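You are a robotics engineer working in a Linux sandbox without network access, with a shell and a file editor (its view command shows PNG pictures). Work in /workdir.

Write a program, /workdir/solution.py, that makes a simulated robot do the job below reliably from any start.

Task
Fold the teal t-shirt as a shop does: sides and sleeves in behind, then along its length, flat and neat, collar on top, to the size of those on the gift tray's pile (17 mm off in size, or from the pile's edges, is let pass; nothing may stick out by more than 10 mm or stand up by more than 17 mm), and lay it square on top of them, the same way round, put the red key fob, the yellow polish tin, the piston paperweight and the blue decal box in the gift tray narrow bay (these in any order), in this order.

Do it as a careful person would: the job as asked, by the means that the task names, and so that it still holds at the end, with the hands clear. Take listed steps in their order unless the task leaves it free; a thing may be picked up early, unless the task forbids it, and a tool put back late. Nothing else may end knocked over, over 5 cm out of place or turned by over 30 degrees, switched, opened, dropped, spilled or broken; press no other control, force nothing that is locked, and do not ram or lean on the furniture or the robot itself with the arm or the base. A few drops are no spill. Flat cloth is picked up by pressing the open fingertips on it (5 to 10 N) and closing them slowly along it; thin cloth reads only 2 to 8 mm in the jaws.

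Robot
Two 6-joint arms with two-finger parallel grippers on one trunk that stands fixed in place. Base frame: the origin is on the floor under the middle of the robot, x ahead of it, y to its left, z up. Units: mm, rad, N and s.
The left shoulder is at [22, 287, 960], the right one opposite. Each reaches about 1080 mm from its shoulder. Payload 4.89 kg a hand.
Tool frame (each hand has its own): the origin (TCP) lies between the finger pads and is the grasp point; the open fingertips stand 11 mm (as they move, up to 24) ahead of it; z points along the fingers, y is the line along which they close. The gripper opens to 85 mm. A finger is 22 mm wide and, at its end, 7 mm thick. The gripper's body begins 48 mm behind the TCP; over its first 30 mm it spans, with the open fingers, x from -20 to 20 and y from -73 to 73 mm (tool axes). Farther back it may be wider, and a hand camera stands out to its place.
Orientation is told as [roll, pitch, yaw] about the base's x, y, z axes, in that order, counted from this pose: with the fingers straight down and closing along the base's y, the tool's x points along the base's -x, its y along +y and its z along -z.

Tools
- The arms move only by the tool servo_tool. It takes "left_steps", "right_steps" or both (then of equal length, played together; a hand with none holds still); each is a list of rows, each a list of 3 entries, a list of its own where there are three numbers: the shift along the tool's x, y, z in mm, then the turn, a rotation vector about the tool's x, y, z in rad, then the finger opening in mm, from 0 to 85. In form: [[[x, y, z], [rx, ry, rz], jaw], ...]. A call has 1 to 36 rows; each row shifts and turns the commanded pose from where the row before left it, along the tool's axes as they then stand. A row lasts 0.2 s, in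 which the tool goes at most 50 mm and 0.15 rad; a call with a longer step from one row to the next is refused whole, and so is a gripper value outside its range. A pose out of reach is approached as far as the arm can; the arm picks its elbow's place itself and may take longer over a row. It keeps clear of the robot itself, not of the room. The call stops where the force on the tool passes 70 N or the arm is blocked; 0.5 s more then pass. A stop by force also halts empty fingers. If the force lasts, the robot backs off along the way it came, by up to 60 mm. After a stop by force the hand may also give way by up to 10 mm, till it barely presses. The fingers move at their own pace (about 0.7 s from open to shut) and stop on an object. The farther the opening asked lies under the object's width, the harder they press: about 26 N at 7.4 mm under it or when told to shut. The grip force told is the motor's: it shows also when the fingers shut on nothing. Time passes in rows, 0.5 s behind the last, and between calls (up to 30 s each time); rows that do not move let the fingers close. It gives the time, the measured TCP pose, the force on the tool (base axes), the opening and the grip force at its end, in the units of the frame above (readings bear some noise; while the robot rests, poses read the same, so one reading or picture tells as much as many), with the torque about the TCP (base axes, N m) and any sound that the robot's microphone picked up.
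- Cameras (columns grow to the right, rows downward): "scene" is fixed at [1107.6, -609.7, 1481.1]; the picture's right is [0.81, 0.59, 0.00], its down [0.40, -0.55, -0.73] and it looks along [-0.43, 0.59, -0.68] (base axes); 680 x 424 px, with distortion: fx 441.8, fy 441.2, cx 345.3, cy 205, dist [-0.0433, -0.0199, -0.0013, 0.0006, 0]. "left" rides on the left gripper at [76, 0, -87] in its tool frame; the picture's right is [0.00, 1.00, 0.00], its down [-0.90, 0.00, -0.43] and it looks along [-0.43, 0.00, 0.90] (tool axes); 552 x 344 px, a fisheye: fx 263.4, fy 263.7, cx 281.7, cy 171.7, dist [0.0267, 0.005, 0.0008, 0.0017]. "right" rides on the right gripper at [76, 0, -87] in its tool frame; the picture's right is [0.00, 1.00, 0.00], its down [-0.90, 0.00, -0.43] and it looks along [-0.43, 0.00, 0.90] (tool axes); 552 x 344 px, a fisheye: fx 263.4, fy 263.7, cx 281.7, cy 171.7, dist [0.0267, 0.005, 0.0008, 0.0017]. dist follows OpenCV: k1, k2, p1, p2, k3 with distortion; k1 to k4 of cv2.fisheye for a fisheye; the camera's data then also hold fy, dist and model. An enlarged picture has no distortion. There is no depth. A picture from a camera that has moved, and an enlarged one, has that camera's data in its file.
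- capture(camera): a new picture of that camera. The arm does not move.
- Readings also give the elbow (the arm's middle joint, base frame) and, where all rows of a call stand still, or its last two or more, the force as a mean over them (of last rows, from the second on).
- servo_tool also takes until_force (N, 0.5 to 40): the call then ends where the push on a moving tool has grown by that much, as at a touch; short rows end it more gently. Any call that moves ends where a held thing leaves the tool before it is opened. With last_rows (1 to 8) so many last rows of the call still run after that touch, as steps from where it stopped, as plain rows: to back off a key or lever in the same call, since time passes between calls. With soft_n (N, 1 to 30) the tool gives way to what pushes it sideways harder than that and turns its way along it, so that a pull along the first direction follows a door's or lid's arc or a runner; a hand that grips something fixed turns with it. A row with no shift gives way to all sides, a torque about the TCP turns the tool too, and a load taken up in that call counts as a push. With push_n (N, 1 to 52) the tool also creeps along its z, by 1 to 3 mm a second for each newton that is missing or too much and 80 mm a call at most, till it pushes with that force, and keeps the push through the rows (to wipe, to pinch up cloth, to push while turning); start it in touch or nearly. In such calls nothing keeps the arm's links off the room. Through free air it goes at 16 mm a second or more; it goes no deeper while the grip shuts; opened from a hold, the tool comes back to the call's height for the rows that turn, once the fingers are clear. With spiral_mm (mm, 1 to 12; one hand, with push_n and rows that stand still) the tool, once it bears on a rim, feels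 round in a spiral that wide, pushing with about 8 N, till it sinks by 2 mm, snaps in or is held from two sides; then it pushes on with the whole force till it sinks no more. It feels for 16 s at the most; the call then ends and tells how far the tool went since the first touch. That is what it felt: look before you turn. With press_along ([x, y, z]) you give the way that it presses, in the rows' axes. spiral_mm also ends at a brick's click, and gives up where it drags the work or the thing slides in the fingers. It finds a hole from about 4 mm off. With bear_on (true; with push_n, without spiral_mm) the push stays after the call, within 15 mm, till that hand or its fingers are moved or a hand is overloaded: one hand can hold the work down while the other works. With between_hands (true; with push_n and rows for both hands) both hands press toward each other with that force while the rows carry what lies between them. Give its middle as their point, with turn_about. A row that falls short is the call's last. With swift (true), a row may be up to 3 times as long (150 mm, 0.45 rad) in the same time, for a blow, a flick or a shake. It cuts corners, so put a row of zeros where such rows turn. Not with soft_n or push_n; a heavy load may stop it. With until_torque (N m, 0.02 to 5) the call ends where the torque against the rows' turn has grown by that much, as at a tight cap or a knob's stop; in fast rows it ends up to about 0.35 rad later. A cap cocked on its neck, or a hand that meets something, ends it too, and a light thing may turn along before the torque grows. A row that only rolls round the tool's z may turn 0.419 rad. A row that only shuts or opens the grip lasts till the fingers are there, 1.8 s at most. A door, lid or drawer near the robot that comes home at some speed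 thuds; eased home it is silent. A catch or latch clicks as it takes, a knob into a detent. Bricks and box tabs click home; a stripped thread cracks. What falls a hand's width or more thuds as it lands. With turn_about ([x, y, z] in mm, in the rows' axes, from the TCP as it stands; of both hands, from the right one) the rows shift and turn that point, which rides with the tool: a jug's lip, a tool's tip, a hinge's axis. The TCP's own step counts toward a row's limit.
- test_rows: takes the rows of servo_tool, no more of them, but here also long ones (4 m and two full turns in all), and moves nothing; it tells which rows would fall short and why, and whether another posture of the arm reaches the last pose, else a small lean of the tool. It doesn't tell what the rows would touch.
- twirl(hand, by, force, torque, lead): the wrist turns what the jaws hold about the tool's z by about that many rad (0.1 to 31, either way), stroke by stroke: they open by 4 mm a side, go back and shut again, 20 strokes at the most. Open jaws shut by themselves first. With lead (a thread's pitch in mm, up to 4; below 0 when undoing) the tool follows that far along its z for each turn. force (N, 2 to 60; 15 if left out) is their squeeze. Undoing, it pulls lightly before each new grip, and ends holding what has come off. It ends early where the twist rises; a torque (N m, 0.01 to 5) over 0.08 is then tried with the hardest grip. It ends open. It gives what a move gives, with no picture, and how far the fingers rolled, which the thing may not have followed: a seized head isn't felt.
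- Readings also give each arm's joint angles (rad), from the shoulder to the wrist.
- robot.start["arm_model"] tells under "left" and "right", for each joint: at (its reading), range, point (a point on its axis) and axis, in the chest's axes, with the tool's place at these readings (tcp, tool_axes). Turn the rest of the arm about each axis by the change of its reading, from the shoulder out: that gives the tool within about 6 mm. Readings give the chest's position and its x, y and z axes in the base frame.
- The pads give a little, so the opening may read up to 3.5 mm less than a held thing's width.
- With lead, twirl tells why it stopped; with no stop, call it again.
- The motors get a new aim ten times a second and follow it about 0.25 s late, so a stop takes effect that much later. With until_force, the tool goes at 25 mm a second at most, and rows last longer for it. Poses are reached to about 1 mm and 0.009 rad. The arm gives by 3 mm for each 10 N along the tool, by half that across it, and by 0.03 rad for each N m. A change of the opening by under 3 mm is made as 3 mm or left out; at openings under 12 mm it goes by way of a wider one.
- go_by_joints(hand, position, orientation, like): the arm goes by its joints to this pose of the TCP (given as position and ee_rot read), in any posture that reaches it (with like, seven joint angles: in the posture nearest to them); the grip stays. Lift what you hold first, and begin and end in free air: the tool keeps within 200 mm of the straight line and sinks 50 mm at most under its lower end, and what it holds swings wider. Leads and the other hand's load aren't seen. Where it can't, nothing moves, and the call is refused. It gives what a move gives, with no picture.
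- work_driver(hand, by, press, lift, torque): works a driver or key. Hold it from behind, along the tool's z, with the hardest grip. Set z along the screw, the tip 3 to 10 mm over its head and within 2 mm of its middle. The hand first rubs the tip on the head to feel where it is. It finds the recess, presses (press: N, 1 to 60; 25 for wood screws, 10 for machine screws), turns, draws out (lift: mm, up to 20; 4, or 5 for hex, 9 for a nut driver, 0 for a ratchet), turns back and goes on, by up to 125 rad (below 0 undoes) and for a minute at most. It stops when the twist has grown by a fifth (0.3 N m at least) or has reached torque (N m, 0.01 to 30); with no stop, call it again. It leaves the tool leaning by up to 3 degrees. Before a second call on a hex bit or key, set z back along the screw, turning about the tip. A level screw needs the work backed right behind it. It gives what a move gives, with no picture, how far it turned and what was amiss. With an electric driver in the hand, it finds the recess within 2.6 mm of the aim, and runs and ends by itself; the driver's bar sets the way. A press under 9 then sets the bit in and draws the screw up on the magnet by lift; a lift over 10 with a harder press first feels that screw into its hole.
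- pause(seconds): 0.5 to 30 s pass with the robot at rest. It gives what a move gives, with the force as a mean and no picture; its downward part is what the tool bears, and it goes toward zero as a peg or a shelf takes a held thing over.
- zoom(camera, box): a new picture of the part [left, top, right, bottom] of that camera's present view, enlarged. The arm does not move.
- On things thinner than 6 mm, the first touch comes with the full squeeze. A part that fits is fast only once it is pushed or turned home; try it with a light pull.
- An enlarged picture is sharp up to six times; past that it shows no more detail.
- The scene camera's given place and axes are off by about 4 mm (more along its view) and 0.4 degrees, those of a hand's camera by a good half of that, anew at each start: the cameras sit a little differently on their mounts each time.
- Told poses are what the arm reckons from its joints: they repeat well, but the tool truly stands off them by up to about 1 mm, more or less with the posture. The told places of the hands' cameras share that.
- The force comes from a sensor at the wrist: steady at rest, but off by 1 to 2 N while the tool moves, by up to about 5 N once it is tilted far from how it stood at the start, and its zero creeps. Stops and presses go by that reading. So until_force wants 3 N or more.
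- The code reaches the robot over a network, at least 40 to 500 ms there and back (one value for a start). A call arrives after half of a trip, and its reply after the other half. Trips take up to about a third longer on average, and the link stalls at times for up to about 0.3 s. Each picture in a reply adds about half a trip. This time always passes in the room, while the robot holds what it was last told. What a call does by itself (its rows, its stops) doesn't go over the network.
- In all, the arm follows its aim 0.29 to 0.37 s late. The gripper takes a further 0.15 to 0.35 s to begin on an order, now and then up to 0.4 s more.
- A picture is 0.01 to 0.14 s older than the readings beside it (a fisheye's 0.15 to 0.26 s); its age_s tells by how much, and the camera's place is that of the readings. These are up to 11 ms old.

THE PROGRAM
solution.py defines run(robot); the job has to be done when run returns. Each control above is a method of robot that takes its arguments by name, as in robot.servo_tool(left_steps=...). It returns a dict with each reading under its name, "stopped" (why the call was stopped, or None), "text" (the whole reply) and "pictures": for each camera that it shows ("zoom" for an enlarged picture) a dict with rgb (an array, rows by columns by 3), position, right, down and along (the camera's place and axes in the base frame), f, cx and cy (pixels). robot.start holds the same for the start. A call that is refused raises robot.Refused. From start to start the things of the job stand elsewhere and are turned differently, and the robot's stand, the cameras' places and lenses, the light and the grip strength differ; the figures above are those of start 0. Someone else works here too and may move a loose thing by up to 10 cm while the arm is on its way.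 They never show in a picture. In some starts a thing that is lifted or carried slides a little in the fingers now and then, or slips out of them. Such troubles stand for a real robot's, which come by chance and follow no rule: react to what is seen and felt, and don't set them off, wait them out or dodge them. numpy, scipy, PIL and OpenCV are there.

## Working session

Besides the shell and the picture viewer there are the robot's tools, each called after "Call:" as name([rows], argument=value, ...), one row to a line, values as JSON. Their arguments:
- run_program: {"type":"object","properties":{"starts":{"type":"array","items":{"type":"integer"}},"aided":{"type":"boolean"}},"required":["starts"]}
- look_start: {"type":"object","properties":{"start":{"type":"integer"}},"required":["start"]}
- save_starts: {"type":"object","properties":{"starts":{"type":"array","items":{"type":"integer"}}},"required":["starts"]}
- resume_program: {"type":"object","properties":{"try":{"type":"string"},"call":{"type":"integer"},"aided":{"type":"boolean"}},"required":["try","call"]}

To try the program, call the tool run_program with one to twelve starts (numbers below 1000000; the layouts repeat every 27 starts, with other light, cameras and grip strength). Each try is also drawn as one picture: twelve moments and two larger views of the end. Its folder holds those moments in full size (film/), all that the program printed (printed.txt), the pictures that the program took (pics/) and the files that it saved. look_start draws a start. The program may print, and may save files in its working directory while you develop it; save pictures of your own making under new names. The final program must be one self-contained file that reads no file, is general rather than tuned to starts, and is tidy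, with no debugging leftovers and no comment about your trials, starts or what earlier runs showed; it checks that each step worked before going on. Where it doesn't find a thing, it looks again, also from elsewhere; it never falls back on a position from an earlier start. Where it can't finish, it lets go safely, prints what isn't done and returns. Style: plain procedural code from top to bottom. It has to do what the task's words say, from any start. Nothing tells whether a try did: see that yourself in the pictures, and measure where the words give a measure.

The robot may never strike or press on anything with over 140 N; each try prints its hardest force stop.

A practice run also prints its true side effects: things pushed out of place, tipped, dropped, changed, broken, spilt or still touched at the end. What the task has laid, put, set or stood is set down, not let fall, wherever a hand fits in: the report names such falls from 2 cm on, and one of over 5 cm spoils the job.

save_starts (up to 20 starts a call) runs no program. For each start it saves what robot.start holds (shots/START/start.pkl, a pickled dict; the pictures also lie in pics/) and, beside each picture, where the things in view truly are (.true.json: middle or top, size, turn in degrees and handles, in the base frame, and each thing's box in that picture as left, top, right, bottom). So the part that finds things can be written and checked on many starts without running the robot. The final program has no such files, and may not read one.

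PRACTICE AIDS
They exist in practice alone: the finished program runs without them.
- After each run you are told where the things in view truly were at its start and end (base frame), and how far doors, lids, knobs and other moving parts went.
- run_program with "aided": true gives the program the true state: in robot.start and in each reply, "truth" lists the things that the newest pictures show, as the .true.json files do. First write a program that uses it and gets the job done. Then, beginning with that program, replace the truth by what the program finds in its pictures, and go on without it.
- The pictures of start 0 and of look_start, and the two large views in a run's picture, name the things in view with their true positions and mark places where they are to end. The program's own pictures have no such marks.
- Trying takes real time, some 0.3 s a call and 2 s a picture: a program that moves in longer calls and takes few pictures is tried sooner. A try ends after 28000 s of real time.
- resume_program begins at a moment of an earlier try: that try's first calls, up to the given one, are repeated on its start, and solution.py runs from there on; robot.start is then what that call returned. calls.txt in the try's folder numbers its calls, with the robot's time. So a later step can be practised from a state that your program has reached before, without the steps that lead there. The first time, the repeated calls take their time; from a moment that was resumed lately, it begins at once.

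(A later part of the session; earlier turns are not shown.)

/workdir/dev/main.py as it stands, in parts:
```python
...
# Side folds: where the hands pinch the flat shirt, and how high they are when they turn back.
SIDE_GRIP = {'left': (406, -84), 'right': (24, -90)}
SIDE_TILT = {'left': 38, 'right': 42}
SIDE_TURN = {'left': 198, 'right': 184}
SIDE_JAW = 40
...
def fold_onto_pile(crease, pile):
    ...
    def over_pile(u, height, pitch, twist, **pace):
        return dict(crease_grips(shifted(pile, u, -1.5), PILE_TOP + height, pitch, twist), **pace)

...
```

```bash
cd /workdir/dev; cat main.py | sed -n 780,1100p; cat mk2.sh wrap.py
```

```text
    shirt = bring_in_reach(shirt, tray, edge)
    crease = fold_sides(shirt, tray, edge)
    tray, pile = see_tray(tray)
    home = tray
    if lay_start(pile) < LAY_FROM - 6:
        shift = np.zeros(3)
        while lay_start(pile + shift) < LAY_FROM:
            shift += 3 * heading(tray[2] + 165)
        tray, pile = see_tray(slide_tray(tray, shift))
    fold_onto_pile(see_strip(crease), pile)
    pat_flat(pile)
    square_up(pile)
    if tray is not home:
        tray = slide_tray(tray, spot(home) - spot(tray))
    return tray


# ---------------------------------------------------------------- the small things

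def edge_of(pose, outline):
    return spot(pose, *rim(outline)[0].T)


def bay_of(tray):
    return shifted(tray, BAY_FROM_TRAY)


def in_bay(thing, tray):
    u, v = local(bay_of(tray), thing['edge'])
    return np.abs(u).max() < BAY_HALF[0] + 2 and np.abs(v).max() < BAY_HALF[1] + 2


def see_thing(picture, name, near, tray):
    """A small thing's pose, outline and height, and how far the sight of it is to be trusted."""
    _, outline, _, high = LOOKS[name]
    pose, match = match_thing(picture, name, near, 240)
    flat = match > least_match(name)
    if not flat:
        pose, outline, match = find_fallen(picture, name, near, 220, tray)
        if match <= 0:
            return None
    bulk = oblong(*FOB_WITH_RING_HALF) if flat and name == 'red key fob' else outline
    return {'pose': pose, 'edge': edge_of(pose, outline), 'bulk': edge_of(pose, bulk),
            'round': len(outline) > 4, 'flat': flat, 'high': high if flat else TUMBLED_HEIGHT,
            'trust': match + flat - np.linalg.norm(pose[:2] - near[:2]) / 1000}


def survey(tray):
    """The pose of the tray, and the small things, each from the view that shows it best."""
    places = [spot(tray, u, 0, TABLE + z) for u, z in ((-130, 290), (-190, 360), (-150, 400))]
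    tray, picture = search('right', 'gift tray', tray, 130, 18, places)
    things = {}
    for view in (None, (-110, -270), (-20, -290), (-150, -170), (-110, -450), (-110, 230)):
        if view:
            picture = look('right', spot(tray, *view, TABLE + 270), hand_axes())
        for name in SMALL_THINGS:
            thing = see_thing(picture, name, np.array([*aim['right'][0][:2], 0]), tray)
            if thing and (name not in things or thing['trust'] > things[name]['trust']):
                things[name] = thing
        if view and sum(thing['flat'] for thing in things.values()) == len(SMALL_THINGS):
            break
    return tray, things


def free_slot(size, others, tray):
    """The leftmost pose in the bay with room for a thing and the fingers beside it; that room."""
    taken = [(BAY_HALF[1], np.inf), (-np.inf, -BAY_HALF[1])]
    for other in others:
        u, v = local(bay_of(tray), other['bulk'])
        if np.abs(u).min() < BAY_HALF[0]:
            spare = 5 * (other['high'] > WALL)
            taken.append((v.min() - spare, v.max() + spare))
    places = np.arange(BAY_HALF[1], -BAY_HALF[1], -1)
    gaps = np.min([np.maximum(low - places, places - high) for low, high in taken], axis=0)
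    halves = size / 2 + (0, FINGER)
    slots = []
    for turn, (along, across) in ((0, halves), (90, halves[::-1])):
        room = np.minimum(gaps - across, min(BAY_HALF[0] - along, 6))
        slots.append((shifted(bay_of(tray), 0, places[room.argmax()], turn), room.max()))
    return max(slots, key=lambda slot: slot[1])


def plan_grip(thing, others, tray):
    """The best way to take a thing to the bay; the fingers close across the grip's bearing."""
    walls = np.vstack([edge_of(tray, oblong(*TRAY_HALF)), edge_of(bay_of(tray), oblong(*BAY_HALF))])
    under = walls[[cv2.pointPolygonTest(np.float32(thing['edge'][:, :2]), point, True) > 1
                   for point in walls[:, :2].tolist()]]
    obstacles = np.vstack([walls, *(other['bulk'] for other in others)])
    plans = []
    for turn in range(-180, 181, 15 if thing['round'] else 90):
        grip = shifted(thing['pose'], turn=turn)
        size = np.ptp(local(grip, thing['bulk']), axis=1)
        u, v = local(grip, obstacles)
        room = min(np.min(np.abs(v[np.abs(u) < 14]), initial=100) - size[1] / 2 - FINGER, 14)
        if len(under):
            room = 14 - np.ptp(local(grip, under)[0])
        slot, slot_room = free_slot(size, others, tray)
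        if slot[2] - tray[2] > 45 and grip[2] < tray[2]:
            slot[2] -= 180
        for tilt in (0, 12, -12, 24, -24):
            spare = min(spare_reach({'right': (spot(at, z=TABLE + 70), hand_axes(at[2], tilt))})
                        for at in (grip, slot))
            if spare > 15 and abs(grip[2]) < 140:
                worth = room + slot_room - abs(tilt) / 4 - abs(grip[2]) / 60 - size[1] / 4
                plans.append({'grip': grip, 'slot': slot, 'tilt': tilt, 'width': size[1],
                              'room': room, 'worth': worth})
    if not plans:
        raise Trouble('a thing lies out of reach')
    plan = max(plans, key=lambda plan: plan['worth'])
    plan['flat'] = thing['flat'] and not len(under)
    plan['tips'] = WALL + 2 if len(under) else max(5, thing['high'] - 20) if thing['flat'] else 9
    return plan


def holds_thing():
    return reading('right', 'finger_force') > 8 and reading('right', 'finger_gap') > 12


def let_go(jaw):
    move(nudged(0, ['right'], jaw=min(OPEN, jaw), rows=2))
    move_surely(nudged(UP * 60, ['right'], step=20))


def pick_up(down, axes, plan):
    """Grip a thing where it lies; tells whether the fingers hold it."""
    jaw = min(OPEN, plan['width'] + 2 * np.clip(plan['room'] - 3, 4, 11) + 14 * (not plan['flat']))
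    clear = TUMBLED_HEIGHT - plan['tips']
    move_surely({'right': (down + UP * (clear + 40), axes, jaw)}, {'right': (down + UP * clear,)})
    if feel_down('right', clear, 6):
        move_surely(nudged(UP * 2, ['right']))
    move(nudged(0, ['right'], jaw=11))
    if not holds_thing():
        let_go(jaw)
    return holds_thing()


def carry_and_lower(way, floor):
    """Carry the held thing along a way, and lower it; tells how far above floor the hand stops."""
    move(*way, {})
    if holds_thing():
        feel_down('right', aim['right'][0][2] - floor + 15)
    return aim['right'][0][2] - floor


def stow(thing, others, tray):
    """Take a thing low and round the pile to the bay; it is put back if it lands on something."""
    plan = plan_grip(thing, others, tray)
    grip, slot = plan['grip'], plan['slot']
    axes, turned = hand_axes(grip[2], plan['tilt']), hand_axes(slot[2], plan['tilt'])
    down = tips_at(spot(grip, z=TABLE + plan['tips']), axes, plan['width'])[0]
    if not pick_up(down, axes, plan):
        return
    width = reading('right', 'finger_gap')
    u, v = local(tray, down)
    passed = [other['high'] + 4 * in_bay(other, tray) for other in others
              if local(tray, other['edge'])[1].min() < max(v, local(tray, spot(slot))[1])]
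    z = aim['right'][0][2] + max([WALL + 4, *passed]) + (9 if plan['flat'] else 20)
    start, end = (tips_at(spot(at), held, width)[0] for at, held in ((grip, axes), (slot, turned)))
    way = [{'right': (np.array([*start[:2], z]), axes), 'step': 18},
           {'right': (np.array([*end[:2], z]), turned), 'step': 36}]
    if u > BAY_FROM_TRAY:
        way.insert(1, {'right': (spot(tray, BAY_FROM_TRAY, v, z), turned), 'step': 36})
    too_high = carry_and_lower(way, down[2] + BAY_FLOOR - TABLE) > 10
    if too_high and plan['flat'] and holds_thing():
        carry_and_lower(way[::-1], down[2])
    let_go(width + 10)


def do_small_things(tray):
    """Stow the things, the tallest first, and look at all of them afresh after each."""
    tries = dict.fromkeys(SMALL_THINGS, 0)
    while True:
        tray, things = survey(tray)
        state['to do'] = [name for name in SMALL_THINGS
                          if name not in things or not in_bay(things[name], tray)]
        if not state['to do']:
            return
        name = min(state['to do'], key=lambda name: tries[name] // 4)
        if tries[name] >= 8:
            raise Trouble('not to be found, or not to be got into the bay')
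        tries[name] += 1 if name in things else 2
        if name in things:
            stow(things.pop(name), list(things.values()), tray)


# ---------------------------------------------------------------- the job

def withdraw():
    """Set down whatever is still held, and take the hands clear."""
    holding = [hand for hand in HANDS if reading(hand, 'finger_force') > 3]
    if holding:
        lowest = min(aim[hand][0][2] for hand in holding)
        move(nudged(UP * (TABLE + 20 - lowest), holding, step=8), until_force=5)
        move({hand: (None, None, min(OPEN, reading(hand, 'finger_gap') + 14)) for hand in holding})
    move({hand: (aim[hand][0] + UP * max(0, TABLE + 200 - aim[hand][0][2]),) for hand in HANDS})
    move({hand: (np.array([560, 350 * SIDE[hand], TABLE + 300]), hand_axes(), OPEN)
          for hand in HANDS})


def run(robot):
    state.update({'robot': robot, 'reply': robot.start, 'to do': ['t-shirt', *SMALL_THINGS]})
    for hand in HANDS:
        aim_where_it_is(hand, OPEN)
        mount_error[hand] = np.zeros(6)
    try:
        move_surely({'left': (np.array([720, 380, TABLE + 340]), hand_axes(), OPEN),
                     'right': (np.array([740, -110, TABLE + 300]), hand_axes(), OPEN)})
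        places = [(740, -110, TABLE + 300), (680, 20, TABLE + 380), (700, -260, TABLE + 380)]
        tray, _ = search('right', 'gift tray', (860, -80, 0), 260, 30, places)
        calibrate('right', 'gift tray', tray)
        shirt, _ = see_shirt((650, 380, 0), 260)
        calibrate('left', 't-shirt', shirt)
        shirt, picture = see_shirt(shirt, 130)
        tray = do_shirt(shirt, tray, table_edge(picture, shirt))
        state['to do'].remove('t-shirt')
        do_small_things(tray)
    except (Trouble, robot.Refused) as why:
        print(f'Not done: {", ".join(state["to do"])} ({why}).')
    try:
        withdraw()
    except robot.Refused as why:
        print(f'The hands could not be taken clear ({why}).')
#!/bin/bash
cd /workdir/dev; cat main.py "$@" > ../solution.py; python3 -m py_compile ../solution.py; rm -rf ../__pycache__


# ================================================================ DEV LOGGING
import os, time, traceback
_LOG = open('log.txt', 'w')
def _r(x):
    if isinstance(x, dict): return {k: _r(v) for k, v in x.items() if k not in ('edge', 'bulk', 'round', 'high', 'worth', 'trust')} if 'rgb' not in x else 'pic'
    if isinstance(x, (list, tuple)): return [_r(v) for v in x][:6]
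    if isinstance(x, np.ndarray): return np.round(x.astype(float), 1).tolist() if x.size < 8 else '.'
    if isinstance(x, np.bool_): return bool(x)
    if isinstance(x, (float, np.floating)): return round(float(x), 2)
    return x
def log(*a): print(round(state['reply']['t']), *map(_r, a), file=_LOG, flush=True)
_T = {}
class _Spy:
    def __init__(s, robot): s.robot = robot; s.start = robot.start; s.Refused = robot.Refused; s.n = 0; s.pics = {'left': 0, 'right': 0, 'scene': 0, 'zoom': 0}
    def __getattr__(s, name):
        def call(**k):
            r = getattr(s.robot, name)(**k); s.n += 1
            t = r.get('truth') or []
            for th in (t['things'] if isinstance(t, dict) else t): _T[th['name']] = th
            if name == 'capture': s.pics[k['camera']] += 1; log('  pic', k['camera'], s.pics[k['camera']], 'call', s.n)
            if r['stopped'] and 'as much as was asked' not in r['stopped']: log('STOP', s.n, r['stopped'][:160])
            if 'ound' in r['text'].replace('round', '').replace('found', ''): log('SOUND', r['text'][-200:])
            return r
        return call
_move = move
def move(*a, **k):
    r = _move(*a, **k)
    if r and 'short' in r: log('STOP short', state['reply']['text'].replace('\n', ' ')[:900])
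    return r
def _truth_pose(name):
    if name == 't-shirt' and 'teal t-shirt' in _T:
        c = np.array(_T['teal t-shirt']['own_corners'])[:, :2]; o = (c[0] + c[1]) / 2; u = (c[2] + c[3]) / 2 - o
        return np.array([*o, np.degrees(np.arctan2(u[1], u[0]))])
    if name in ('gift tray', 'pile') and 'gift tray narrow bay' in _T:
        b = _T['gift tray narrow bay']; return shifted((*b['top'][:2], (b['yaw'] + 180) % 180 - 90), 155 if name != 'pile' else 198)
    if name in _T: return np.array([*_T[name]['centre'][:2], (_T[name]['yaw'] + 180) % 180 - 90])
def _wrap(name, after):
    inner = globals()[name]
    def outer(*a, **k):
        r = inner(*a, **k); after(r, *a); return r
    globals()[name] = outer
def _found(r, picture, name, *a):
    t = _truth_pose(name)
    if r[1] > least_match(name) - .12 and (name not in SMALL_THINGS or t is None or np.linalg.norm((r[0] - t)[:2]) > 6.5) or name not in SMALL_THINGS: log('find', name[:6], r[0], round(float(r[1]), 2), 'err', None if t is None else r[0] - t)
_wrap('find_coloured', _found); _wrap('find_grey', _found)
_wrap('calibrate', lambda r, hand, *a: log('calib', hand, np.round(mount_error[hand], 2).tolist()))
_wrap('feel_down', lambda r, hand, *a: log('feel', hand, r, reading(hand, 'position'), reading(hand, 'contact_force')))
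_wrap('holds_cloth', lambda r: log('gaps', [reading(h, 'finger_gap') for h in HANDS], 'call', state['robot'].n))
def _shirt(tag):
    def after(r, *a): log(tag, r, 'call', state['robot'].n, {k: v for k, v in _T.get('teal t-shirt', {}).items() if k in ('top_z', 'own_corners', 'neck', 'corners')})
    return after
_wrap('see_strip', _shirt('see_strip')); _wrap('see_folded', lambda r, *a: _shirt('check_shirt')(None))
for _n in ('table_edge', 'bring_in_reach', 'fold_sides', 'see_tray', 'slide_tray', 'fold_onto_pile', 'pat_flat', 'survey', 'plan_grip', 'pick_up', 'carry_and_lower'):
    _wrap(_n, lambda r, *a, n=_n: log(n, r, 'call', state['robot'].n, 'gap', reading('right', 'finger_gap')))
def _cloth(r, picture, pose, hl, hw, z):
    cloth, u, v = r
    log('cloth u', u[cloth].min(), u[cloth].max(), 'v', v[cloth].min(), v[cloth].max(), 'widths', *[int(w) for w in cloth.sum(axis=1)[np.linspace(*np.flatnonzero(cloth.any(axis=1))[[12, -35]], 8).astype(int)]])
_wrap('cloth_from_above', _cloth)
_run = run
def run(robot):
    spy = _Spy(robot)
    try: _run(spy)
    except Exception: log(traceback.format_exc()); raise
    log('END')
    if robot.start.get('truth'):
        spy.capture(camera='scene'); log({k: {a: b for a, b in v.items() if a not in ('name', 'box', 'size')} for k, v in _T.items()})
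```

```bash
cd /workdir/dev; sed -i "s/SIDE_GRIP = {'left': (406, -84), 'right': (24, -90)}/SIDE_GRIP = {'left': (406, -83), 'right': (24, -89)}/; s/SIDE_TURN = {'left': 198, 'right': 184}/SIDE_TURN = {'left': 196, 'right': 182}/; s/shifted(pile, u, -1.5), PILE_TOP/shifted(pile, u, -0.5), PILE_TOP/" main.py; diff main.py main_029.py; ./mk2.sh wrap.py; cat dg.py tr.py seq.py geo.py; ls /workdir; ls /workdir/runs 2>/dev/null | tail -5
```

```text
32c32
< SIDE_GRIP = {'left': (406, -83), 'right': (24, -89)}
---
> SIDE_GRIP = {'left': (406, -84), 'right': (24, -90)}
34c34
< SIDE_TURN = {'left': 196, 'right': 182}
---
> SIDE_TURN = {'left': 198, 'right': 184}
704c704
<         return dict(crease_grips(shifted(pile, u, -0.5), PILE_TOP + height, pitch, twist), **pace)
---
>         return dict(crease_grips(shifted(pile, u, -1.5), PILE_TOP + height, pitch, twist), **pace)
import sys,glob,re
import numpy as np
for d in sorted(glob.glob(f'/workdir/runs/{sys.argv[1]}_start*'),key=lambda d:int(d.split('start')[1])):
    L=open(d+'/log.txt').read().split('\n'); C=[l for l in L if ' cloth u' in l]
    top=[re.search(r"'top_z': ([\d.]+)",l) for l in L if ' check_shirt' in l]
    picks=[l.split()[2][0] for l in L if ' pick_up' in l]; low=[round(float(l.split()[2])) for l in L if ' carry_and_lower' in l]
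    print(d.split('start')[1],'strip',' '.join(C[0].split()[9:]) if C else '','| pack',' '.join(C[-1].split()[3:8]).replace('.0','') if C else '',' '.join(C[-1].split()[9:]) if C else '','top',[t and t[1] for t in top],''.join(picks),low,[l[:70] for l in L if 'STOP' in l or 'SOUND' in l or 'Trace' in l],open(d+'/printed.txt').read()[:200])
import sys,glob,numpy as np
from main import local,shifted
for d in sorted(glob.glob(f'/workdir/runs/{sys.argv[1]}_start*'),key=lambda d:int(d.split('start')[1])):
    L=open(d+'/log.txt').read().split('\n')[-2]; T=eval(L[L.index('{'):]); b=T['gift tray narrow bay']; s=T['teal t-shirt']
    pile=shifted((*b['top'][:2],(b['yaw']+180)%180-90),198)
    f=lambda P:' '.join('%d,%d'%tuple(np.round(local(pile,np.array(p)))) for p in P)
    print(d.split('start')[1],'corners',f(s['corners']),'| neck',f([s['neck']]),'| hem',f(s['own_corners'][:2]),'| mid',f([s['centre']]),s['top_z'])
import glob,sys
from geo import load
from main import *
rows=[]
for name in sys.argv[1:]:
    d='../runs/'+name; ims=[]; mount={}
    R=sorted(glob.glob(d+'/pics/*_right.png')); n=sum(' pic right' in l for l in open(d+'/log.txt')); R=R[-n:]; i=0
    for l in open(d+'/log.txt'):
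        w=l.split()
        if len(w)>3 and w[1]=='pic' and w[2]=='right': i+=1
        if len(w)>3 and w[1]=='calib': mount[w[2]]=np.array(eval(l[l.index('['):]))
        if len(w)>3 and w[1]=='see_tray': pile=eval(l[l.index('['):l.index(']]')+2])[1]
        if len(w)>2 and w[1]=='check_shirt':
            p=remounted(prepared(load(R[i-1])),mount['right']); im=np.ascontiguousarray(from_above(p,p['rgb'],pile,150,140,PILE_TOP+12)[0])
            cv2.rectangle(im,(46,36),(234,264),(255,0,0),1); im=np.ascontiguousarray(im[::-1,::-1]); cv2.putText(im,name,(2,14),0,.5,(255,0,255),1); ims.append(im)
    rows+=ims
n=min(6,len(rows))
while len(rows)%n: rows.append(rows[0]*0)
cv2.imwrite('o.png',np.vstack([np.hstack(rows[i:i+n]) for i in range(0,len(rows),n)])[...,::-1])
import numpy as np, cv2, pickle, json
from PIL import Image
from scipy.spatial.transform import Rotation as Rot
def project(pic,P):
    P=np.asarray(P,float); d=P-np.asarray(pic['position'])
    x,y,z=d@np.asarray(pic['right']),d@np.asarray(pic['down']),d@np.asarray(pic['along'])
    zz=np.maximum(z,1e-6); a,b=x/zz,y/zz
    k=pic.get('dist')
    if k is not None and pic.get('model')=='fisheye':
        r=np.hypot(x,y)+1e-9; th=np.arctan2(r,z); t2=th*th
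        td=th*(1+t2*(k[0]+t2*(k[1]+t2*(k[2]+t2*k[3]))))
        a,b=x/r*td,y/r*td
    elif k is not None:
        r2=np.minimum(a*a+b*b,1.6); s=1+r2*(k[0]+r2*(k[1]+r2*k[4]))
        a,b=a*s+2*k[2]*a*b+k[3]*(r2+2*a*a),b*s+k[2]*(r2+2*b*b)+2*k[3]*a*b
    return np.stack([pic['f']*a+pic['cx'],pic.get('fy',pic['f'])*b+pic['cy']],-1)
def ortho(pic,z,x0,x1,y0,y1,res=1.0):
    xs=np.arange(x1,x0,-res); ys=np.arange(y1,y0,-res)
    X,Y=np.meshgrid(xs,ys,indexing='ij')
    uv=project(pic,np.stack([X,Y,np.full_like(X,z)],-1)).astype(np.float32)
    return cv2.remap(pic['rgb'],uv[...,0],uv[...,1],cv2.INTER_LINEAR)
def grid(im,x0,x1,y0,y1,res=1.0,step=100):
    im=im.copy()
    for x in range(int(np.ceil(x0/step)*step),int(x1),step):
        r=min(int((x1-x)/res),im.shape[0]-1); im[r,::3]=(255,0,255); cv2.putText(im,str(x),(0,r),0,.35,(255,0,0),1)
    for y in range(int(np.ceil(y0/step)*step),int(y1),step):
        c=min(int((y1-y)/res),im.shape[1]-1); im[::3,c]=(255,0,255); cv2.putText(im,str(y),(c,10),0,.35,(255,0,0),1)
    return im
def load(path):
    p=json.load(open(path[:-4]+'.json')); p['rgb']=np.array(Image.open(path).convert('RGB')); return p
def start(i): return pickle.load(open(f'/workdir/shots/{i}/start.pkl','rb'))
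dev
pics
runs
shots
solution.py
start0
029_start1015
029_start1017
029_start1019
029_start1021
029_start1025
```

Call:
run_program(starts=[2000,2002,2004,2006,2008,2010,2012,2014,2016,2018,2020,2022], aided=true)

```text
start 2000: the program ran to its end; ended at 288 s after 119 calls; force stops 0; side effects: none; picture: runs/030_start2000/film.png
truly, at the start (base frame, mm): teal t-shirt middle [887.0, 430.0, 742.0], its own corners (two of the hem, then the upper outer ends) [[693.0, 640.0, 742.0], [627.0, 313.0, 742.0], [950.0, 160.0, 743.0], [1049.0, 655.0, 743.0]], the middle of its top edge [1086.0, 390.0, 742.0], 100% lying open; red key fob middle [734.0, -309.0, 748.0], turned 5.0 degrees; gift tray narrow bay top [743.0, -96.0, 744.0], turned -93.0 degrees; yellow polish tin middle [647.0, -306.0, 751.0], turned -4.0 degrees; piston paperweight middle [724.0, -394.0, 759.0], turned -79.0 degrees; blue decal box middle [879.0, -382.0, 750.0], turned 39.0 degrees
truly, at the end (base frame, mm): teal t-shirt middle [932.0, -102.0, 776.0], its own corners (two of the hem, then the upper outer ends) [[1019.0, -99.0, 775.0], [1015.0, -126.0, 771.0], [982.0, -57.0, 784.0], [982.0, -117.0, 773.0]], the middle of its top edge [1046.0, -103.0, 767.0], 28% lying open; red key fob middle [740.0, -174.0, 752.0], turned -3.0 degrees; gift tray narrow bay top [744.0, -96.0, 744.0], turned -93.0 degrees; yellow polish tin middle [747.0, -55.0, 755.0], turned -8.0 degrees; piston paperweight middle [751.0, 8.0, 763.0], turned -113.0 degrees; blue decal box middle [744.0, -116.0, 754.0], turned 86.0 degrees

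start 2002: the program ran to its end; ended at 340 s after 137 calls; force stops 0; side effects: none; picture: runs/030_start2002/film.png
truly, at the start (base frame, mm): teal t-shirt middle [897.0, 429.0, 742.0], its own corners (two of the hem, then the upper outer ends) [[693.0, 628.0, 742.0], [644.0, 298.0, 742.0], [973.0, 162.0, 743.0], [1048.0, 661.0, 743.0]], the middle of its top edge [1098.0, 399.0, 742.0], 100% lying open; red key fob middle [860.0, -280.0, 748.0], turned -109.0 degrees; gift tray narrow bay top [764.0, -31.0, 744.0], turned -95.0 degrees; yellow polish tin middle [672.0, -264.0, 751.0], turned -3.0 degrees; piston paperweight middle [712.0, -329.0, 759.0], turned 176.0 degrees; blue decal box middle [698.0, -420.0, 750.0], turned -72.0 degrees
truly, at the end (base frame, mm): teal t-shirt middle [952.0, -45.0, 777.0], its own corners (two of the hem, then the upper outer ends) [[1025.0, -46.0, 771.0], [1029.0, -80.0, 769.0], [1009.0, -15.0, 791.0], [997.0, -35.0, 780.0]], the middle of its top edge [1068.0, -53.0, 766.0], 29% lying open; red key fob middle [758.0, -117.0, 752.0], turned 174.0 degrees; gift tray narrow bay top [765.0, -30.0, 744.0], turned -95.0 degrees; yellow polish tin middle [769.0, 9.0, 755.0], turned -9.0 degrees; piston paperweight middle [774.0, 71.0, 763.0], turned 170.0 degrees; blue decal box middle [762.0, -52.0, 754.0], turned -95.0 degrees

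start 2004: the program ran to its end; ended at 268 s after 113 calls; force stops 0; side effects: none; picture: runs/030_start2004/film.png
truly, at the start (base frame, mm): teal t-shirt middle [877.0, 521.0, 742.0], its own corners (two of the hem, then the upper outer ends) [[643.0, 685.0, 742.0], [646.0, 352.0, 742.0], [993.0, 269.0, 743.0], [989.0, 774.0, 743.0]], the middle of its top edge [1079.0, 522.0, 742.0], 100% lying open; red key fob middle [926.0, -183.0, 748.0], turned 99.0 degrees; gift tray narrow bay top [763.0, 61.0, 744.0], turned -90.0 degrees; yellow polish tin middle [649.0, -153.0, 751.0], turned 140.0 degrees; piston paperweight middle [735.0, -177.0, 759.0], turned -135.0 degrees; blue decal box middle [853.0, -312.0, 750.0], turned -103.0 degrees; gift tray middle [918.0, 60.0, 751.0], turned -90.0 degrees; folded teal t-shirt middle [961.0, 61.0, 754.0], turned -91.0 degrees
truly, at the end (base frame, mm): teal t-shirt middle [950.0, 57.0, 777.0], its own corners (two of the hem, then the upper outer ends) [[1036.0, 68.0, 773.0], [1026.0, 33.0, 770.0], [996.0, 102.0, 787.0], [994.0, 41.0, 778.0]], the middle of its top edge [1064.0, 52.0, 766.0], 28% lying open; red key fob middle [762.0, -34.0, 752.0], turned 179.0 degrees; gift tray narrow bay top [764.0, 61.0, 744.0], turned -91.0 degrees; yellow polish tin middle [766.0, 94.0, 755.0], turned 139.0 degrees; piston paperweight middle [768.0, 160.0, 763.0], turned -137.0 degrees; blue decal box middle [764.0, 33.0, 754.0], turned -92.0 degrees

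start 2006: the program ran to its end; ended at 291 s after 109 calls; force stops 0; side effects: none; picture: runs/030_start2006/film.png
truly, at the start (base frame, mm): teal t-shirt middle [889.0, 436.0, 742.0], its own corners (two of the hem, then the upper outer ends) [[675.0, 626.0, 742.0], [641.0, 295.0, 742.0], [976.0, 173.0, 743.0], [1029.0, 675.0, 743.0]], the middle of its top edge [1090.0, 415.0, 742.0], 100% lying open; red key fob middle [817.0, -199.0, 748.0], turned 2.0 degrees; gift tray narrow bay top [691.0, -1.0, 744.0], turned -90.0 degrees; yellow polish tin middle [691.0, -217.0, 751.0], turned -83.0 degrees; piston paperweight middle [715.0, -303.0, 759.0], turned -123.0 degrees; blue decal box middle [852.0, -286.0, 750.0], turned -167.0 degrees
truly, at the end (base frame, mm): teal t-shirt middle [878.0, 1.0, 777.0], its own corners (two of the hem, then the upper outer ends) [[957.0, 27.0, 769.0], [966.0, -25.0, 774.0], [926.0, 43.0, 780.0], [934.0, 6.0, 773.0]], the middle of its top edge [993.0, -5.0, 766.0], 29% lying open; red key fob middle [692.0, -80.0, 752.0], turned 0.0 degrees; gift tray narrow bay top [691.0, -1.0, 744.0], turned -90.0 degrees; yellow polish tin middle [692.0, 39.0, 755.0], turned -82.0 degrees; piston paperweight middle [694.0, 101.0, 763.0], turned -124.0 degrees; blue decal box middle [693.0, -23.0, 754.0], turned -91.0 degrees

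start 2008: the program ran to its end; ended at 292 s after 114 calls; force stops 0; side effects: none; picture: runs/030_start2008/film.png
truly, at the start (base frame, mm): teal t-shirt middle [902.0, 322.0, 742.0], its own corners (two of the hem, then the upper outer ends) [[699.0, 522.0, 742.0], [648.0, 193.0, 742.0], [976.0, 55.0, 743.0], [1054.0, 553.0, 743.0]], the middle of its top edge [1103.0, 291.0, 742.0], 100% lying open; red key fob middle [759.0, -353.0, 748.0], turned -93.0 degrees; gift tray narrow bay top [723.0, -161.0, 744.0], turned -90.0 degrees; yellow polish tin middle [670.0, -371.0, 751.0], turned 95.0 degrees; piston paperweight middle [673.0, -484.0, 759.0], turned -177.0 degrees; blue decal box middle [841.0, -399.0, 750.0], turned 69.0 degrees
truly, at the end (base frame, mm): teal t-shirt middle [906.0, -163.0, 777.0], its own corners (two of the hem, then the upper outer ends) [[995.0, -157.0, 772.0], [966.0, -220.0, 779.0], [940.0, -108.0, 778.0], [949.0, -187.0, 770.0]], the middle of its top edge [1024.0, -164.0, 766.0], 27% lying open; red key fob middle [721.0, -253.0, 752.0], turned 180.0 degrees; gift tray narrow bay top [722.0, -161.0, 744.0], turned -90.0 degrees; yellow polish tin middle [722.0, -124.0, 755.0], turned 96.0 degrees; piston paperweight middle [722.0, -61.0, 763.0], turned -177.0 degrees; blue decal box middle [722.0, -186.0, 754.0], turned 89.0 degrees

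start 2010: the program ran to its end; ended at 302 s after 119 calls; force stops 0; side effects: none; picture: runs/030_start2010/film.png
truly, at the start (base frame, mm): teal t-shirt middle [856.0, 358.0, 742.0], its own corners (two of the hem, then the upper outer ends) [[640.0, 544.0, 742.0], [611.0, 212.0, 742.0], [949.0, 97.0, 743.0], [992.0, 600.0, 743.0]], the middle of its top edge [1058.0, 341.0, 742.0], 100% lying open; red key fob middle [810.0, -321.0, 748.0], turned -69.0 degrees; gift tray narrow bay top [741.0, -123.0, 744.0], turned -85.0 degrees; yellow polish tin middle [676.0, -340.0, 751.0], turned 149.0 degrees; piston paperweight middle [687.0, -463.0, 759.0], turned -103.0 degrees; blue decal box middle [758.0, -429.0, 750.0], turned 93.0 degrees; gift tray middle [896.0, -110.0, 751.0], turned -85.0 degrees; folded teal t-shirt middle [938.0, -105.0, 754.0], turned -86.0 degrees
truly, at the end (base frame, mm): teal t-shirt middle [928.0, -105.0, 777.0], its own corners (two of the hem, then the upper outer ends) [[1006.0, -78.0, 774.0], [1014.0, -122.0, 769.0], [984.0, -70.0, 781.0], [986.0, -111.0, 770.0]], the middle of its top edge [1043.0, -108.0, 766.0], 28% lying open; red key fob middle [749.0, -197.0, 752.0], turned 5.0 degrees; gift tray narrow bay top [741.0, -123.0, 744.0], turned -85.0 degrees; yellow polish tin middle [736.0, -78.0, 755.0], turned 153.0 degrees; piston paperweight middle [734.0, -18.0, 763.0], turned -95.0 degrees; blue decal box middle [742.0, -140.0, 754.0], turned 95.0 degrees

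start 2012: the program ran to its end; ended at 276 s after 109 calls; force stops 0; side effects: none; picture: runs/030_start2012/film.png
truly, at the start (base frame, mm): teal t-shirt middle [886.0, 397.0, 742.0], its own corners (two of the hem, then the upper outer ends) [[669.0, 583.0, 742.0], [640.0, 252.0, 742.0], [977.0, 136.0, 743.0], [1022.0, 638.0, 743.0]], the middle of its top edge [1087.0, 379.0, 742.0], 100% lying open; red key fob middle [822.0, -276.0, 748.0], turned -91.0 degrees; gift tray narrow bay top [695.0, -23.0, 744.0], turned -94.0 degrees; yellow polish tin middle [694.0, -374.0, 751.0], turned -166.0 degrees; piston paperweight middle [733.0, -293.0, 759.0], turned -141.0 degrees; blue decal box middle [827.0, -349.0, 750.0], turned 123.0 degrees; gift tray middle [850.0, -34.0, 751.0], turned -94.0 degrees
truly, at the end (base frame, mm): teal t-shirt middle [878.0, -35.0, 777.0], its own corners (two of the hem, then the upper outer ends) [[960.0, -27.0, 774.0], [975.0, -83.0, 766.0], [925.0, -3.0, 785.0], [928.0, -36.0, 772.0]], the middle of its top edge [993.0, -44.0, 767.0], 28% lying open; red key fob middle [689.0, -110.0, 752.0], turned -4.0 degrees; gift tray narrow bay top [695.0, -23.0, 744.0], turned -94.0 degrees; yellow polish tin middle [700.0, 10.0, 755.0], turned -171.0 degrees; piston paperweight middle [704.0, 76.0, 763.0], turned -145.0 degrees; blue decal box middle [694.0, -51.0, 754.0], turned 86.0 degrees

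start 2014: the program ran to its end; ended at 246 s after 104 calls; force stops 0; side effects: none; picture: runs/030_start2014/film.png
truly, at the start (base frame, mm): teal t-shirt middle [871.0, 435.0, 742.0], its own corners (two of the hem, then the upper outer ends) [[615.0, 561.0, 742.0], [670.0, 233.0, 742.0], [1025.0, 205.0, 743.0], [942.0, 703.0, 743.0]], the middle of its top edge [1071.0, 468.0, 742.0], 100% lying open; red key fob middle [799.0, -249.0, 748.0], turned -98.0 degrees; gift tray narrow bay top [702.0, -62.0, 744.0], turned -83.0 degrees; yellow polish tin middle [691.0, -287.0, 751.0], turned 133.0 degrees; piston paperweight middle [762.0, -408.0, 759.0], turned -124.0 degrees; blue decal box middle [855.0, -329.0, 750.0], turned 113.0 degrees
truly, at the end (base frame, mm): teal t-shirt middle [889.0, -37.0, 777.0], its own corners (two of the hem, then the upper outer ends) [[972.0, -14.0, 772.0], [976.0, -40.0, 776.0], [936.0, 16.0, 782.0], [942.0, 1.0, 777.0]], the middle of its top edge [1004.0, -30.0, 766.0], 27% lying open; red key fob middle [715.0, -151.0, 752.0], turned -173.0 degrees; gift tray narrow bay top [702.0, -62.0, 744.0], turned -83.0 degrees; yellow polish tin middle [699.0, -26.0, 755.0], turned 140.0 degrees; piston paperweight middle [692.0, 37.0, 763.0], turned -117.0 degrees; blue decal box middle [706.0, -87.0, 754.0], turned 97.0 degrees

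start 2016: the program ran to its end; ended at 269 s after 114 calls; force stops 0; side effects: none; picture: runs/030_start2016/film.png
truly, at the start (base frame, mm): teal t-shirt middle [857.0, 367.0, 742.0], its own corners (two of the hem, then the upper outer ends) [[628.0, 537.0, 742.0], [623.0, 204.0, 742.0], [968.0, 113.0, 743.0], [975.0, 618.0, 743.0]], the middle of its top edge [1060.0, 364.0, 742.0], 100% lying open; red key fob middle [948.0, -339.0, 748.0], turned -95.0 degrees; gift tray narrow bay top [712.0, -104.0, 744.0], turned -87.0 degrees; yellow polish tin middle [746.0, -321.0, 751.0], turned 7.0 degrees; piston paperweight middle [688.0, -397.0, 759.0], turned 9.0 degrees; blue decal box middle [869.0, -437.0, 750.0], turned -157.0 degrees
truly, at the end (base frame, mm): teal t-shirt middle [898.0, -91.0, 776.0], its own corners (two of the hem, then the upper outer ends) [[977.0, -80.0, 775.0], [978.0, -110.0, 776.0], [941.0, -36.0, 782.0], [965.0, -104.0, 770.0]], the middle of its top edge [1010.0, -85.0, 766.0], 27% lying open; red key fob middle [717.0, -192.0, 752.0], turned -177.0 degrees; gift tray narrow bay top [712.0, -104.0, 744.0], turned -87.0 degrees; yellow polish tin middle [709.0, -64.0, 755.0], turned 10.0 degrees; piston paperweight middle [708.0, -3.0, 763.0], turned 12.0 degrees; blue decal box middle [713.0, -126.0, 754.0], turned -87.0 degrees

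start 2018: the program ran to its end; ended at 275 s after 114 calls; force stops 0; side effects: none; picture: runs/030_start2018/film.png
truly, at the start (base frame, mm): teal t-shirt middle [963.0, 442.0, 742.0], its own corners (two of the hem, then the upper outer ends) [[740.0, 620.0, 742.0], [723.0, 288.0, 742.0], [1064.0, 184.0, 743.0], [1090.0, 688.0, 743.0]], the middle of its top edge [1165.0, 432.0, 742.0], 100% lying open; red key fob middle [949.0, -274.0, 748.0], turned -138.0 degrees; gift tray narrow bay top [795.0, -64.0, 744.0], turned -84.0 degrees; yellow polish tin middle [837.0, -273.0, 751.0], turned -144.0 degrees; piston paperweight middle [747.0, -363.0, 759.0], turned 17.0 degrees; blue decal box middle [889.0, -363.0, 750.0], turned -3.0 degrees; gift tray middle [950.0, -48.0, 751.0], turned -84.0 degrees
truly, at the end (base frame, mm): teal t-shirt middle [982.0, -44.0, 777.0], its own corners (two of the hem, then the upper outer ends) [[1055.0, -28.0, 773.0], [1075.0, -50.0, 773.0], [1012.0, 1.0, 781.0], [1023.0, -20.0, 780.0]], the middle of its top edge [1096.0, -42.0, 766.0], 26% lying open; red key fob middle [807.0, -155.0, 752.0], turned -174.0 degrees; gift tray narrow bay top [795.0, -64.0, 744.0], turned -84.0 degrees; yellow polish tin middle [791.0, -28.0, 755.0], turned -139.0 degrees; piston paperweight middle [786.0, 35.0, 763.0], turned 22.0 degrees; blue decal box middle [800.0, -88.0, 754.0], turned -84.0 degrees

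start 2020: the program ran to its end; ended at 253 s after 114 calls; force stops 0; side effects: none; picture: runs/030_start2020/film.png
truly, at the start (base frame, mm): teal t-shirt middle [880.0, 408.0, 742.0], its own corners (two of the hem, then the upper outer ends) [[646.0, 571.0, 742.0], [651.0, 238.0, 742.0], [999.0, 158.0, 742.0], [991.0, 662.0, 743.0]], the middle of its top edge [1083.0, 411.0, 742.0], 100% lying open; red key fob middle [769.0, -286.0, 748.0], turned -58.0 degrees; gift tray narrow bay top [742.0, -48.0, 744.0], turned -97.0 degrees; yellow polish tin middle [675.0, -294.0, 751.0], turned 142.0 degrees; piston paperweight middle [670.0, -377.0, 759.0], turned 24.0 degrees; blue decal box middle [834.0, -358.0, 750.0], turned 99.0 degrees
truly, at the end (base frame, mm): teal t-shirt middle [929.0, -69.0, 776.0], its own corners (two of the hem, then the upper outer ends) [[1019.0, -57.0, 773.0], [995.0, -99.0, 776.0], [979.0, -30.0, 779.0], [980.0, -77.0, 770.0]], the middle of its top edge [1041.0, -82.0, 766.0], 28% lying open; red key fob middle [733.0, -131.0, 752.0], turned -8.0 degrees; gift tray narrow bay top [743.0, -47.0, 744.0], turned -98.0 degrees; yellow polish tin middle [748.0, -12.0, 755.0], turned 135.0 degrees; piston paperweight middle [758.0, 52.0, 763.0], turned 17.0 degrees; blue decal box middle [740.0, -73.0, 754.0], turned 82.0 degrees

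start 2022: the program ran to its end; ended at 273 s after 108 calls; force stops 0; side effects: none; picture: runs/030_start2022/film.png
truly, at the start (base frame, mm): teal t-shirt middle [874.0, 437.0, 742.0], its own corners (two of the hem, then the upper outer ends) [[619.0, 564.0, 742.0], [673.0, 235.0, 742.0], [1028.0, 206.0, 743.0], [947.0, 704.0, 743.0]], the middle of its top edge [1074.0, 469.0, 742.0], 100% lying open; red key fob middle [873.0, -290.0, 748.0], turned 59.0 degrees; gift tray narrow bay top [674.0, -38.0, 744.0], turned -94.0 degrees; yellow polish tin middle [746.0, -271.0, 751.0], turned -61.0 degrees; piston paperweight middle [643.0, -358.0, 759.0], turned -24.0 degrees; blue decal box middle [815.0, -372.0, 750.0], turned 86.0 degrees; gift tray middle [829.0, -47.0, 751.0], turned -94.0 degrees; folded teal t-shirt middle [872.0, -49.0, 754.0], turned -94.0 degrees
truly, at the end (base frame, mm): teal t-shirt middle [860.0, -48.0, 777.0], its own corners (two of the hem, then the upper outer ends) [[940.0, -56.0, 772.0], [936.0, -69.0, 772.0], [914.0, 3.0, 786.0], [900.0, -96.0, 778.0]], the middle of its top edge [975.0, -44.0, 766.0], 27% lying open; red key fob middle [669.0, -120.0, 752.0], turned -4.0 degrees; gift tray narrow bay top [674.0, -38.0, 744.0], turned -94.0 degrees; yellow polish tin middle [678.0, -2.0, 755.0], turned -64.0 degrees; piston paperweight middle [682.0, 61.0, 763.0], turned -28.0 degrees; blue decal box middle [673.0, -64.0, 754.0], turned 86.0 degrees
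```

```bash
cd /workdir/dev; python3 dg.py 030; python3 tr.py 030; python3 seq.py $(cd ../runs; ls -d 030_start*)
```

```text
2000 strip 168 171 176 178 177 174 172 167 | pack -119 109 v -90 94 174 177 177 180 182 183 184 184 top ['795.0', '797.0'] TTTT [-1, -1, -1, 0] [] 
2002 strip 174 178 182 183 183 179 176 169 | pack -116 110 v -95 92 178 181 180 182 184 184 184 182 top ['799.0', '799.0'] TTTTFT [0, -1, 2, 31, -1] ['278 STOP 108 stopped in row 9 (right hand): the held thing left the to'] 
2004 strip 70 174 174 179 176 174 167 160 | pack -119 108 v -96 92 166 178 179 180 185 186 182 178 top ['796.0'] TTTT [-1, 0, 1, 2] [] 
2006 strip 179 184 190 192 189 184 179 172 | pack -118 111 v -95 95 180 187 186 184 185 189 188 184 top ['797.0', '800.0'] TTTT [0, 0, 1, 1] [] 
2008 strip 168 167 167 169 167 166 160 155 | pack -121 108 v -95 83 163 165 168 170 172 177 178 172 top ['795.0'] TTTT [-1, -1, 1, -1] [] 
2010 strip 171 174 175 178 177 176 174 170 | pack -120 109 v -92 94 166 176 183 185 185 186 185 179 top ['796.0', '797.0'] TTTT [4, 2, 0, 1] [] 
2012 strip 172 176 179 181 180 177 176 169 | pack -122 107 v -96 89 170 176 177 179 182 182 182 176 top ['799.0', '799.0'] TTTT [-1, 0, 0, -1] [] 
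2014 strip 167 167 168 169 168 166 161 156 | pack -119 110 v -96 88 161 169 172 173 176 180 182 180 top ['797.0'] TTTT [-1, 1, 0, 1] [] 
2016 strip 170 169 169 170 168 166 166 160 | pack -119 109 v -92 93 163 166 168 173 179 184 185 181 top ['793.0'] TTTTT [1, 0, -1, 31, 1] ['228 STOP 94 stopped in row 16 (right hand): the held thing left the to'] 
2018 strip 77 166 166 165 163 158 154 152 | pack -119 109 v -92 83 163 163 164 168 171 173 176 170 top ['798.0'] TTTT [-1, 1, 0, 1] [] 
2020 strip 181 181 182 184 183 179 176 169 | pack -119 109 v -94 89 168 183 180 180 181 182 183 181 top ['797.0'] TTTT [1, 0, 1, -1] [] 
2022 strip 172 174 176 179 177 173 170 166 | pack -118 111 v -88 90 171 174 175 177 177 178 178 178 top ['795.0', '795.0'] TTTT [-1, 0, 2, 0] [] 
2000 corners 96,-90 96,92 -104,91 -106,-86 | neck 104,9 | hem 77,11 74,-16 | mid -10,4 797.0
2002 corners 99,-93 100,90 -104,93 -108,-89 | neck 106,3 | hem 62,7 69,-27 | mid -10,1 799.0
2004 corners 95,-90 102,82 -101,89 -107,-91 | neck 102,-4 | hem 74,12 64,-23 | mid -12,-1 796.0
2006 corners -112,-92 95,-97 97,89 -104,98 | neck 104,-4 | hem 68,28 77,-24 | mid -11,2 800.0
2008 corners -110,-84 93,-89 100,85 -110,82 | neck 104,-3 | hem 75,4 46,-59 | mid -14,-2 795.0
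2010 corners -112,-80 95,-96 103,86 -107,88 | neck 104,-11 | hem 70,22 74,-23 | mid -10,2 797.0
2012 corners 91,-94 101,75 -114,82 -110,-87 | neck 101,0 | hem 67,14 86,-40 | mid -15,1 799.0
2014 corners -116,-76 89,-99 101,82 -106,84 | neck 106,-5 | hem 76,15 77,-12 | mid -9,2 797.0
2016 corners -106,-81 85,-96 95,94 -112,86 | neck 101,3 | hem 68,10 67,-20 | mid -12,3 793.0
2018 corners -108,-81 99,-86 102,79 -109,81 | neck 104,-10 | hem 64,9 82,-15 | mid -10,0 798.0
2020 corners 98,-92 100,88 -106,90 -109,-90 | neck 102,7 | hem 77,29 59,-16 | mid -11,4 797.0
2022 corners 102,-83 92,100 -109,85 -106,-88 | neck 103,15 | hem 69,1 66,-13 | mid -12,3 795.0
```

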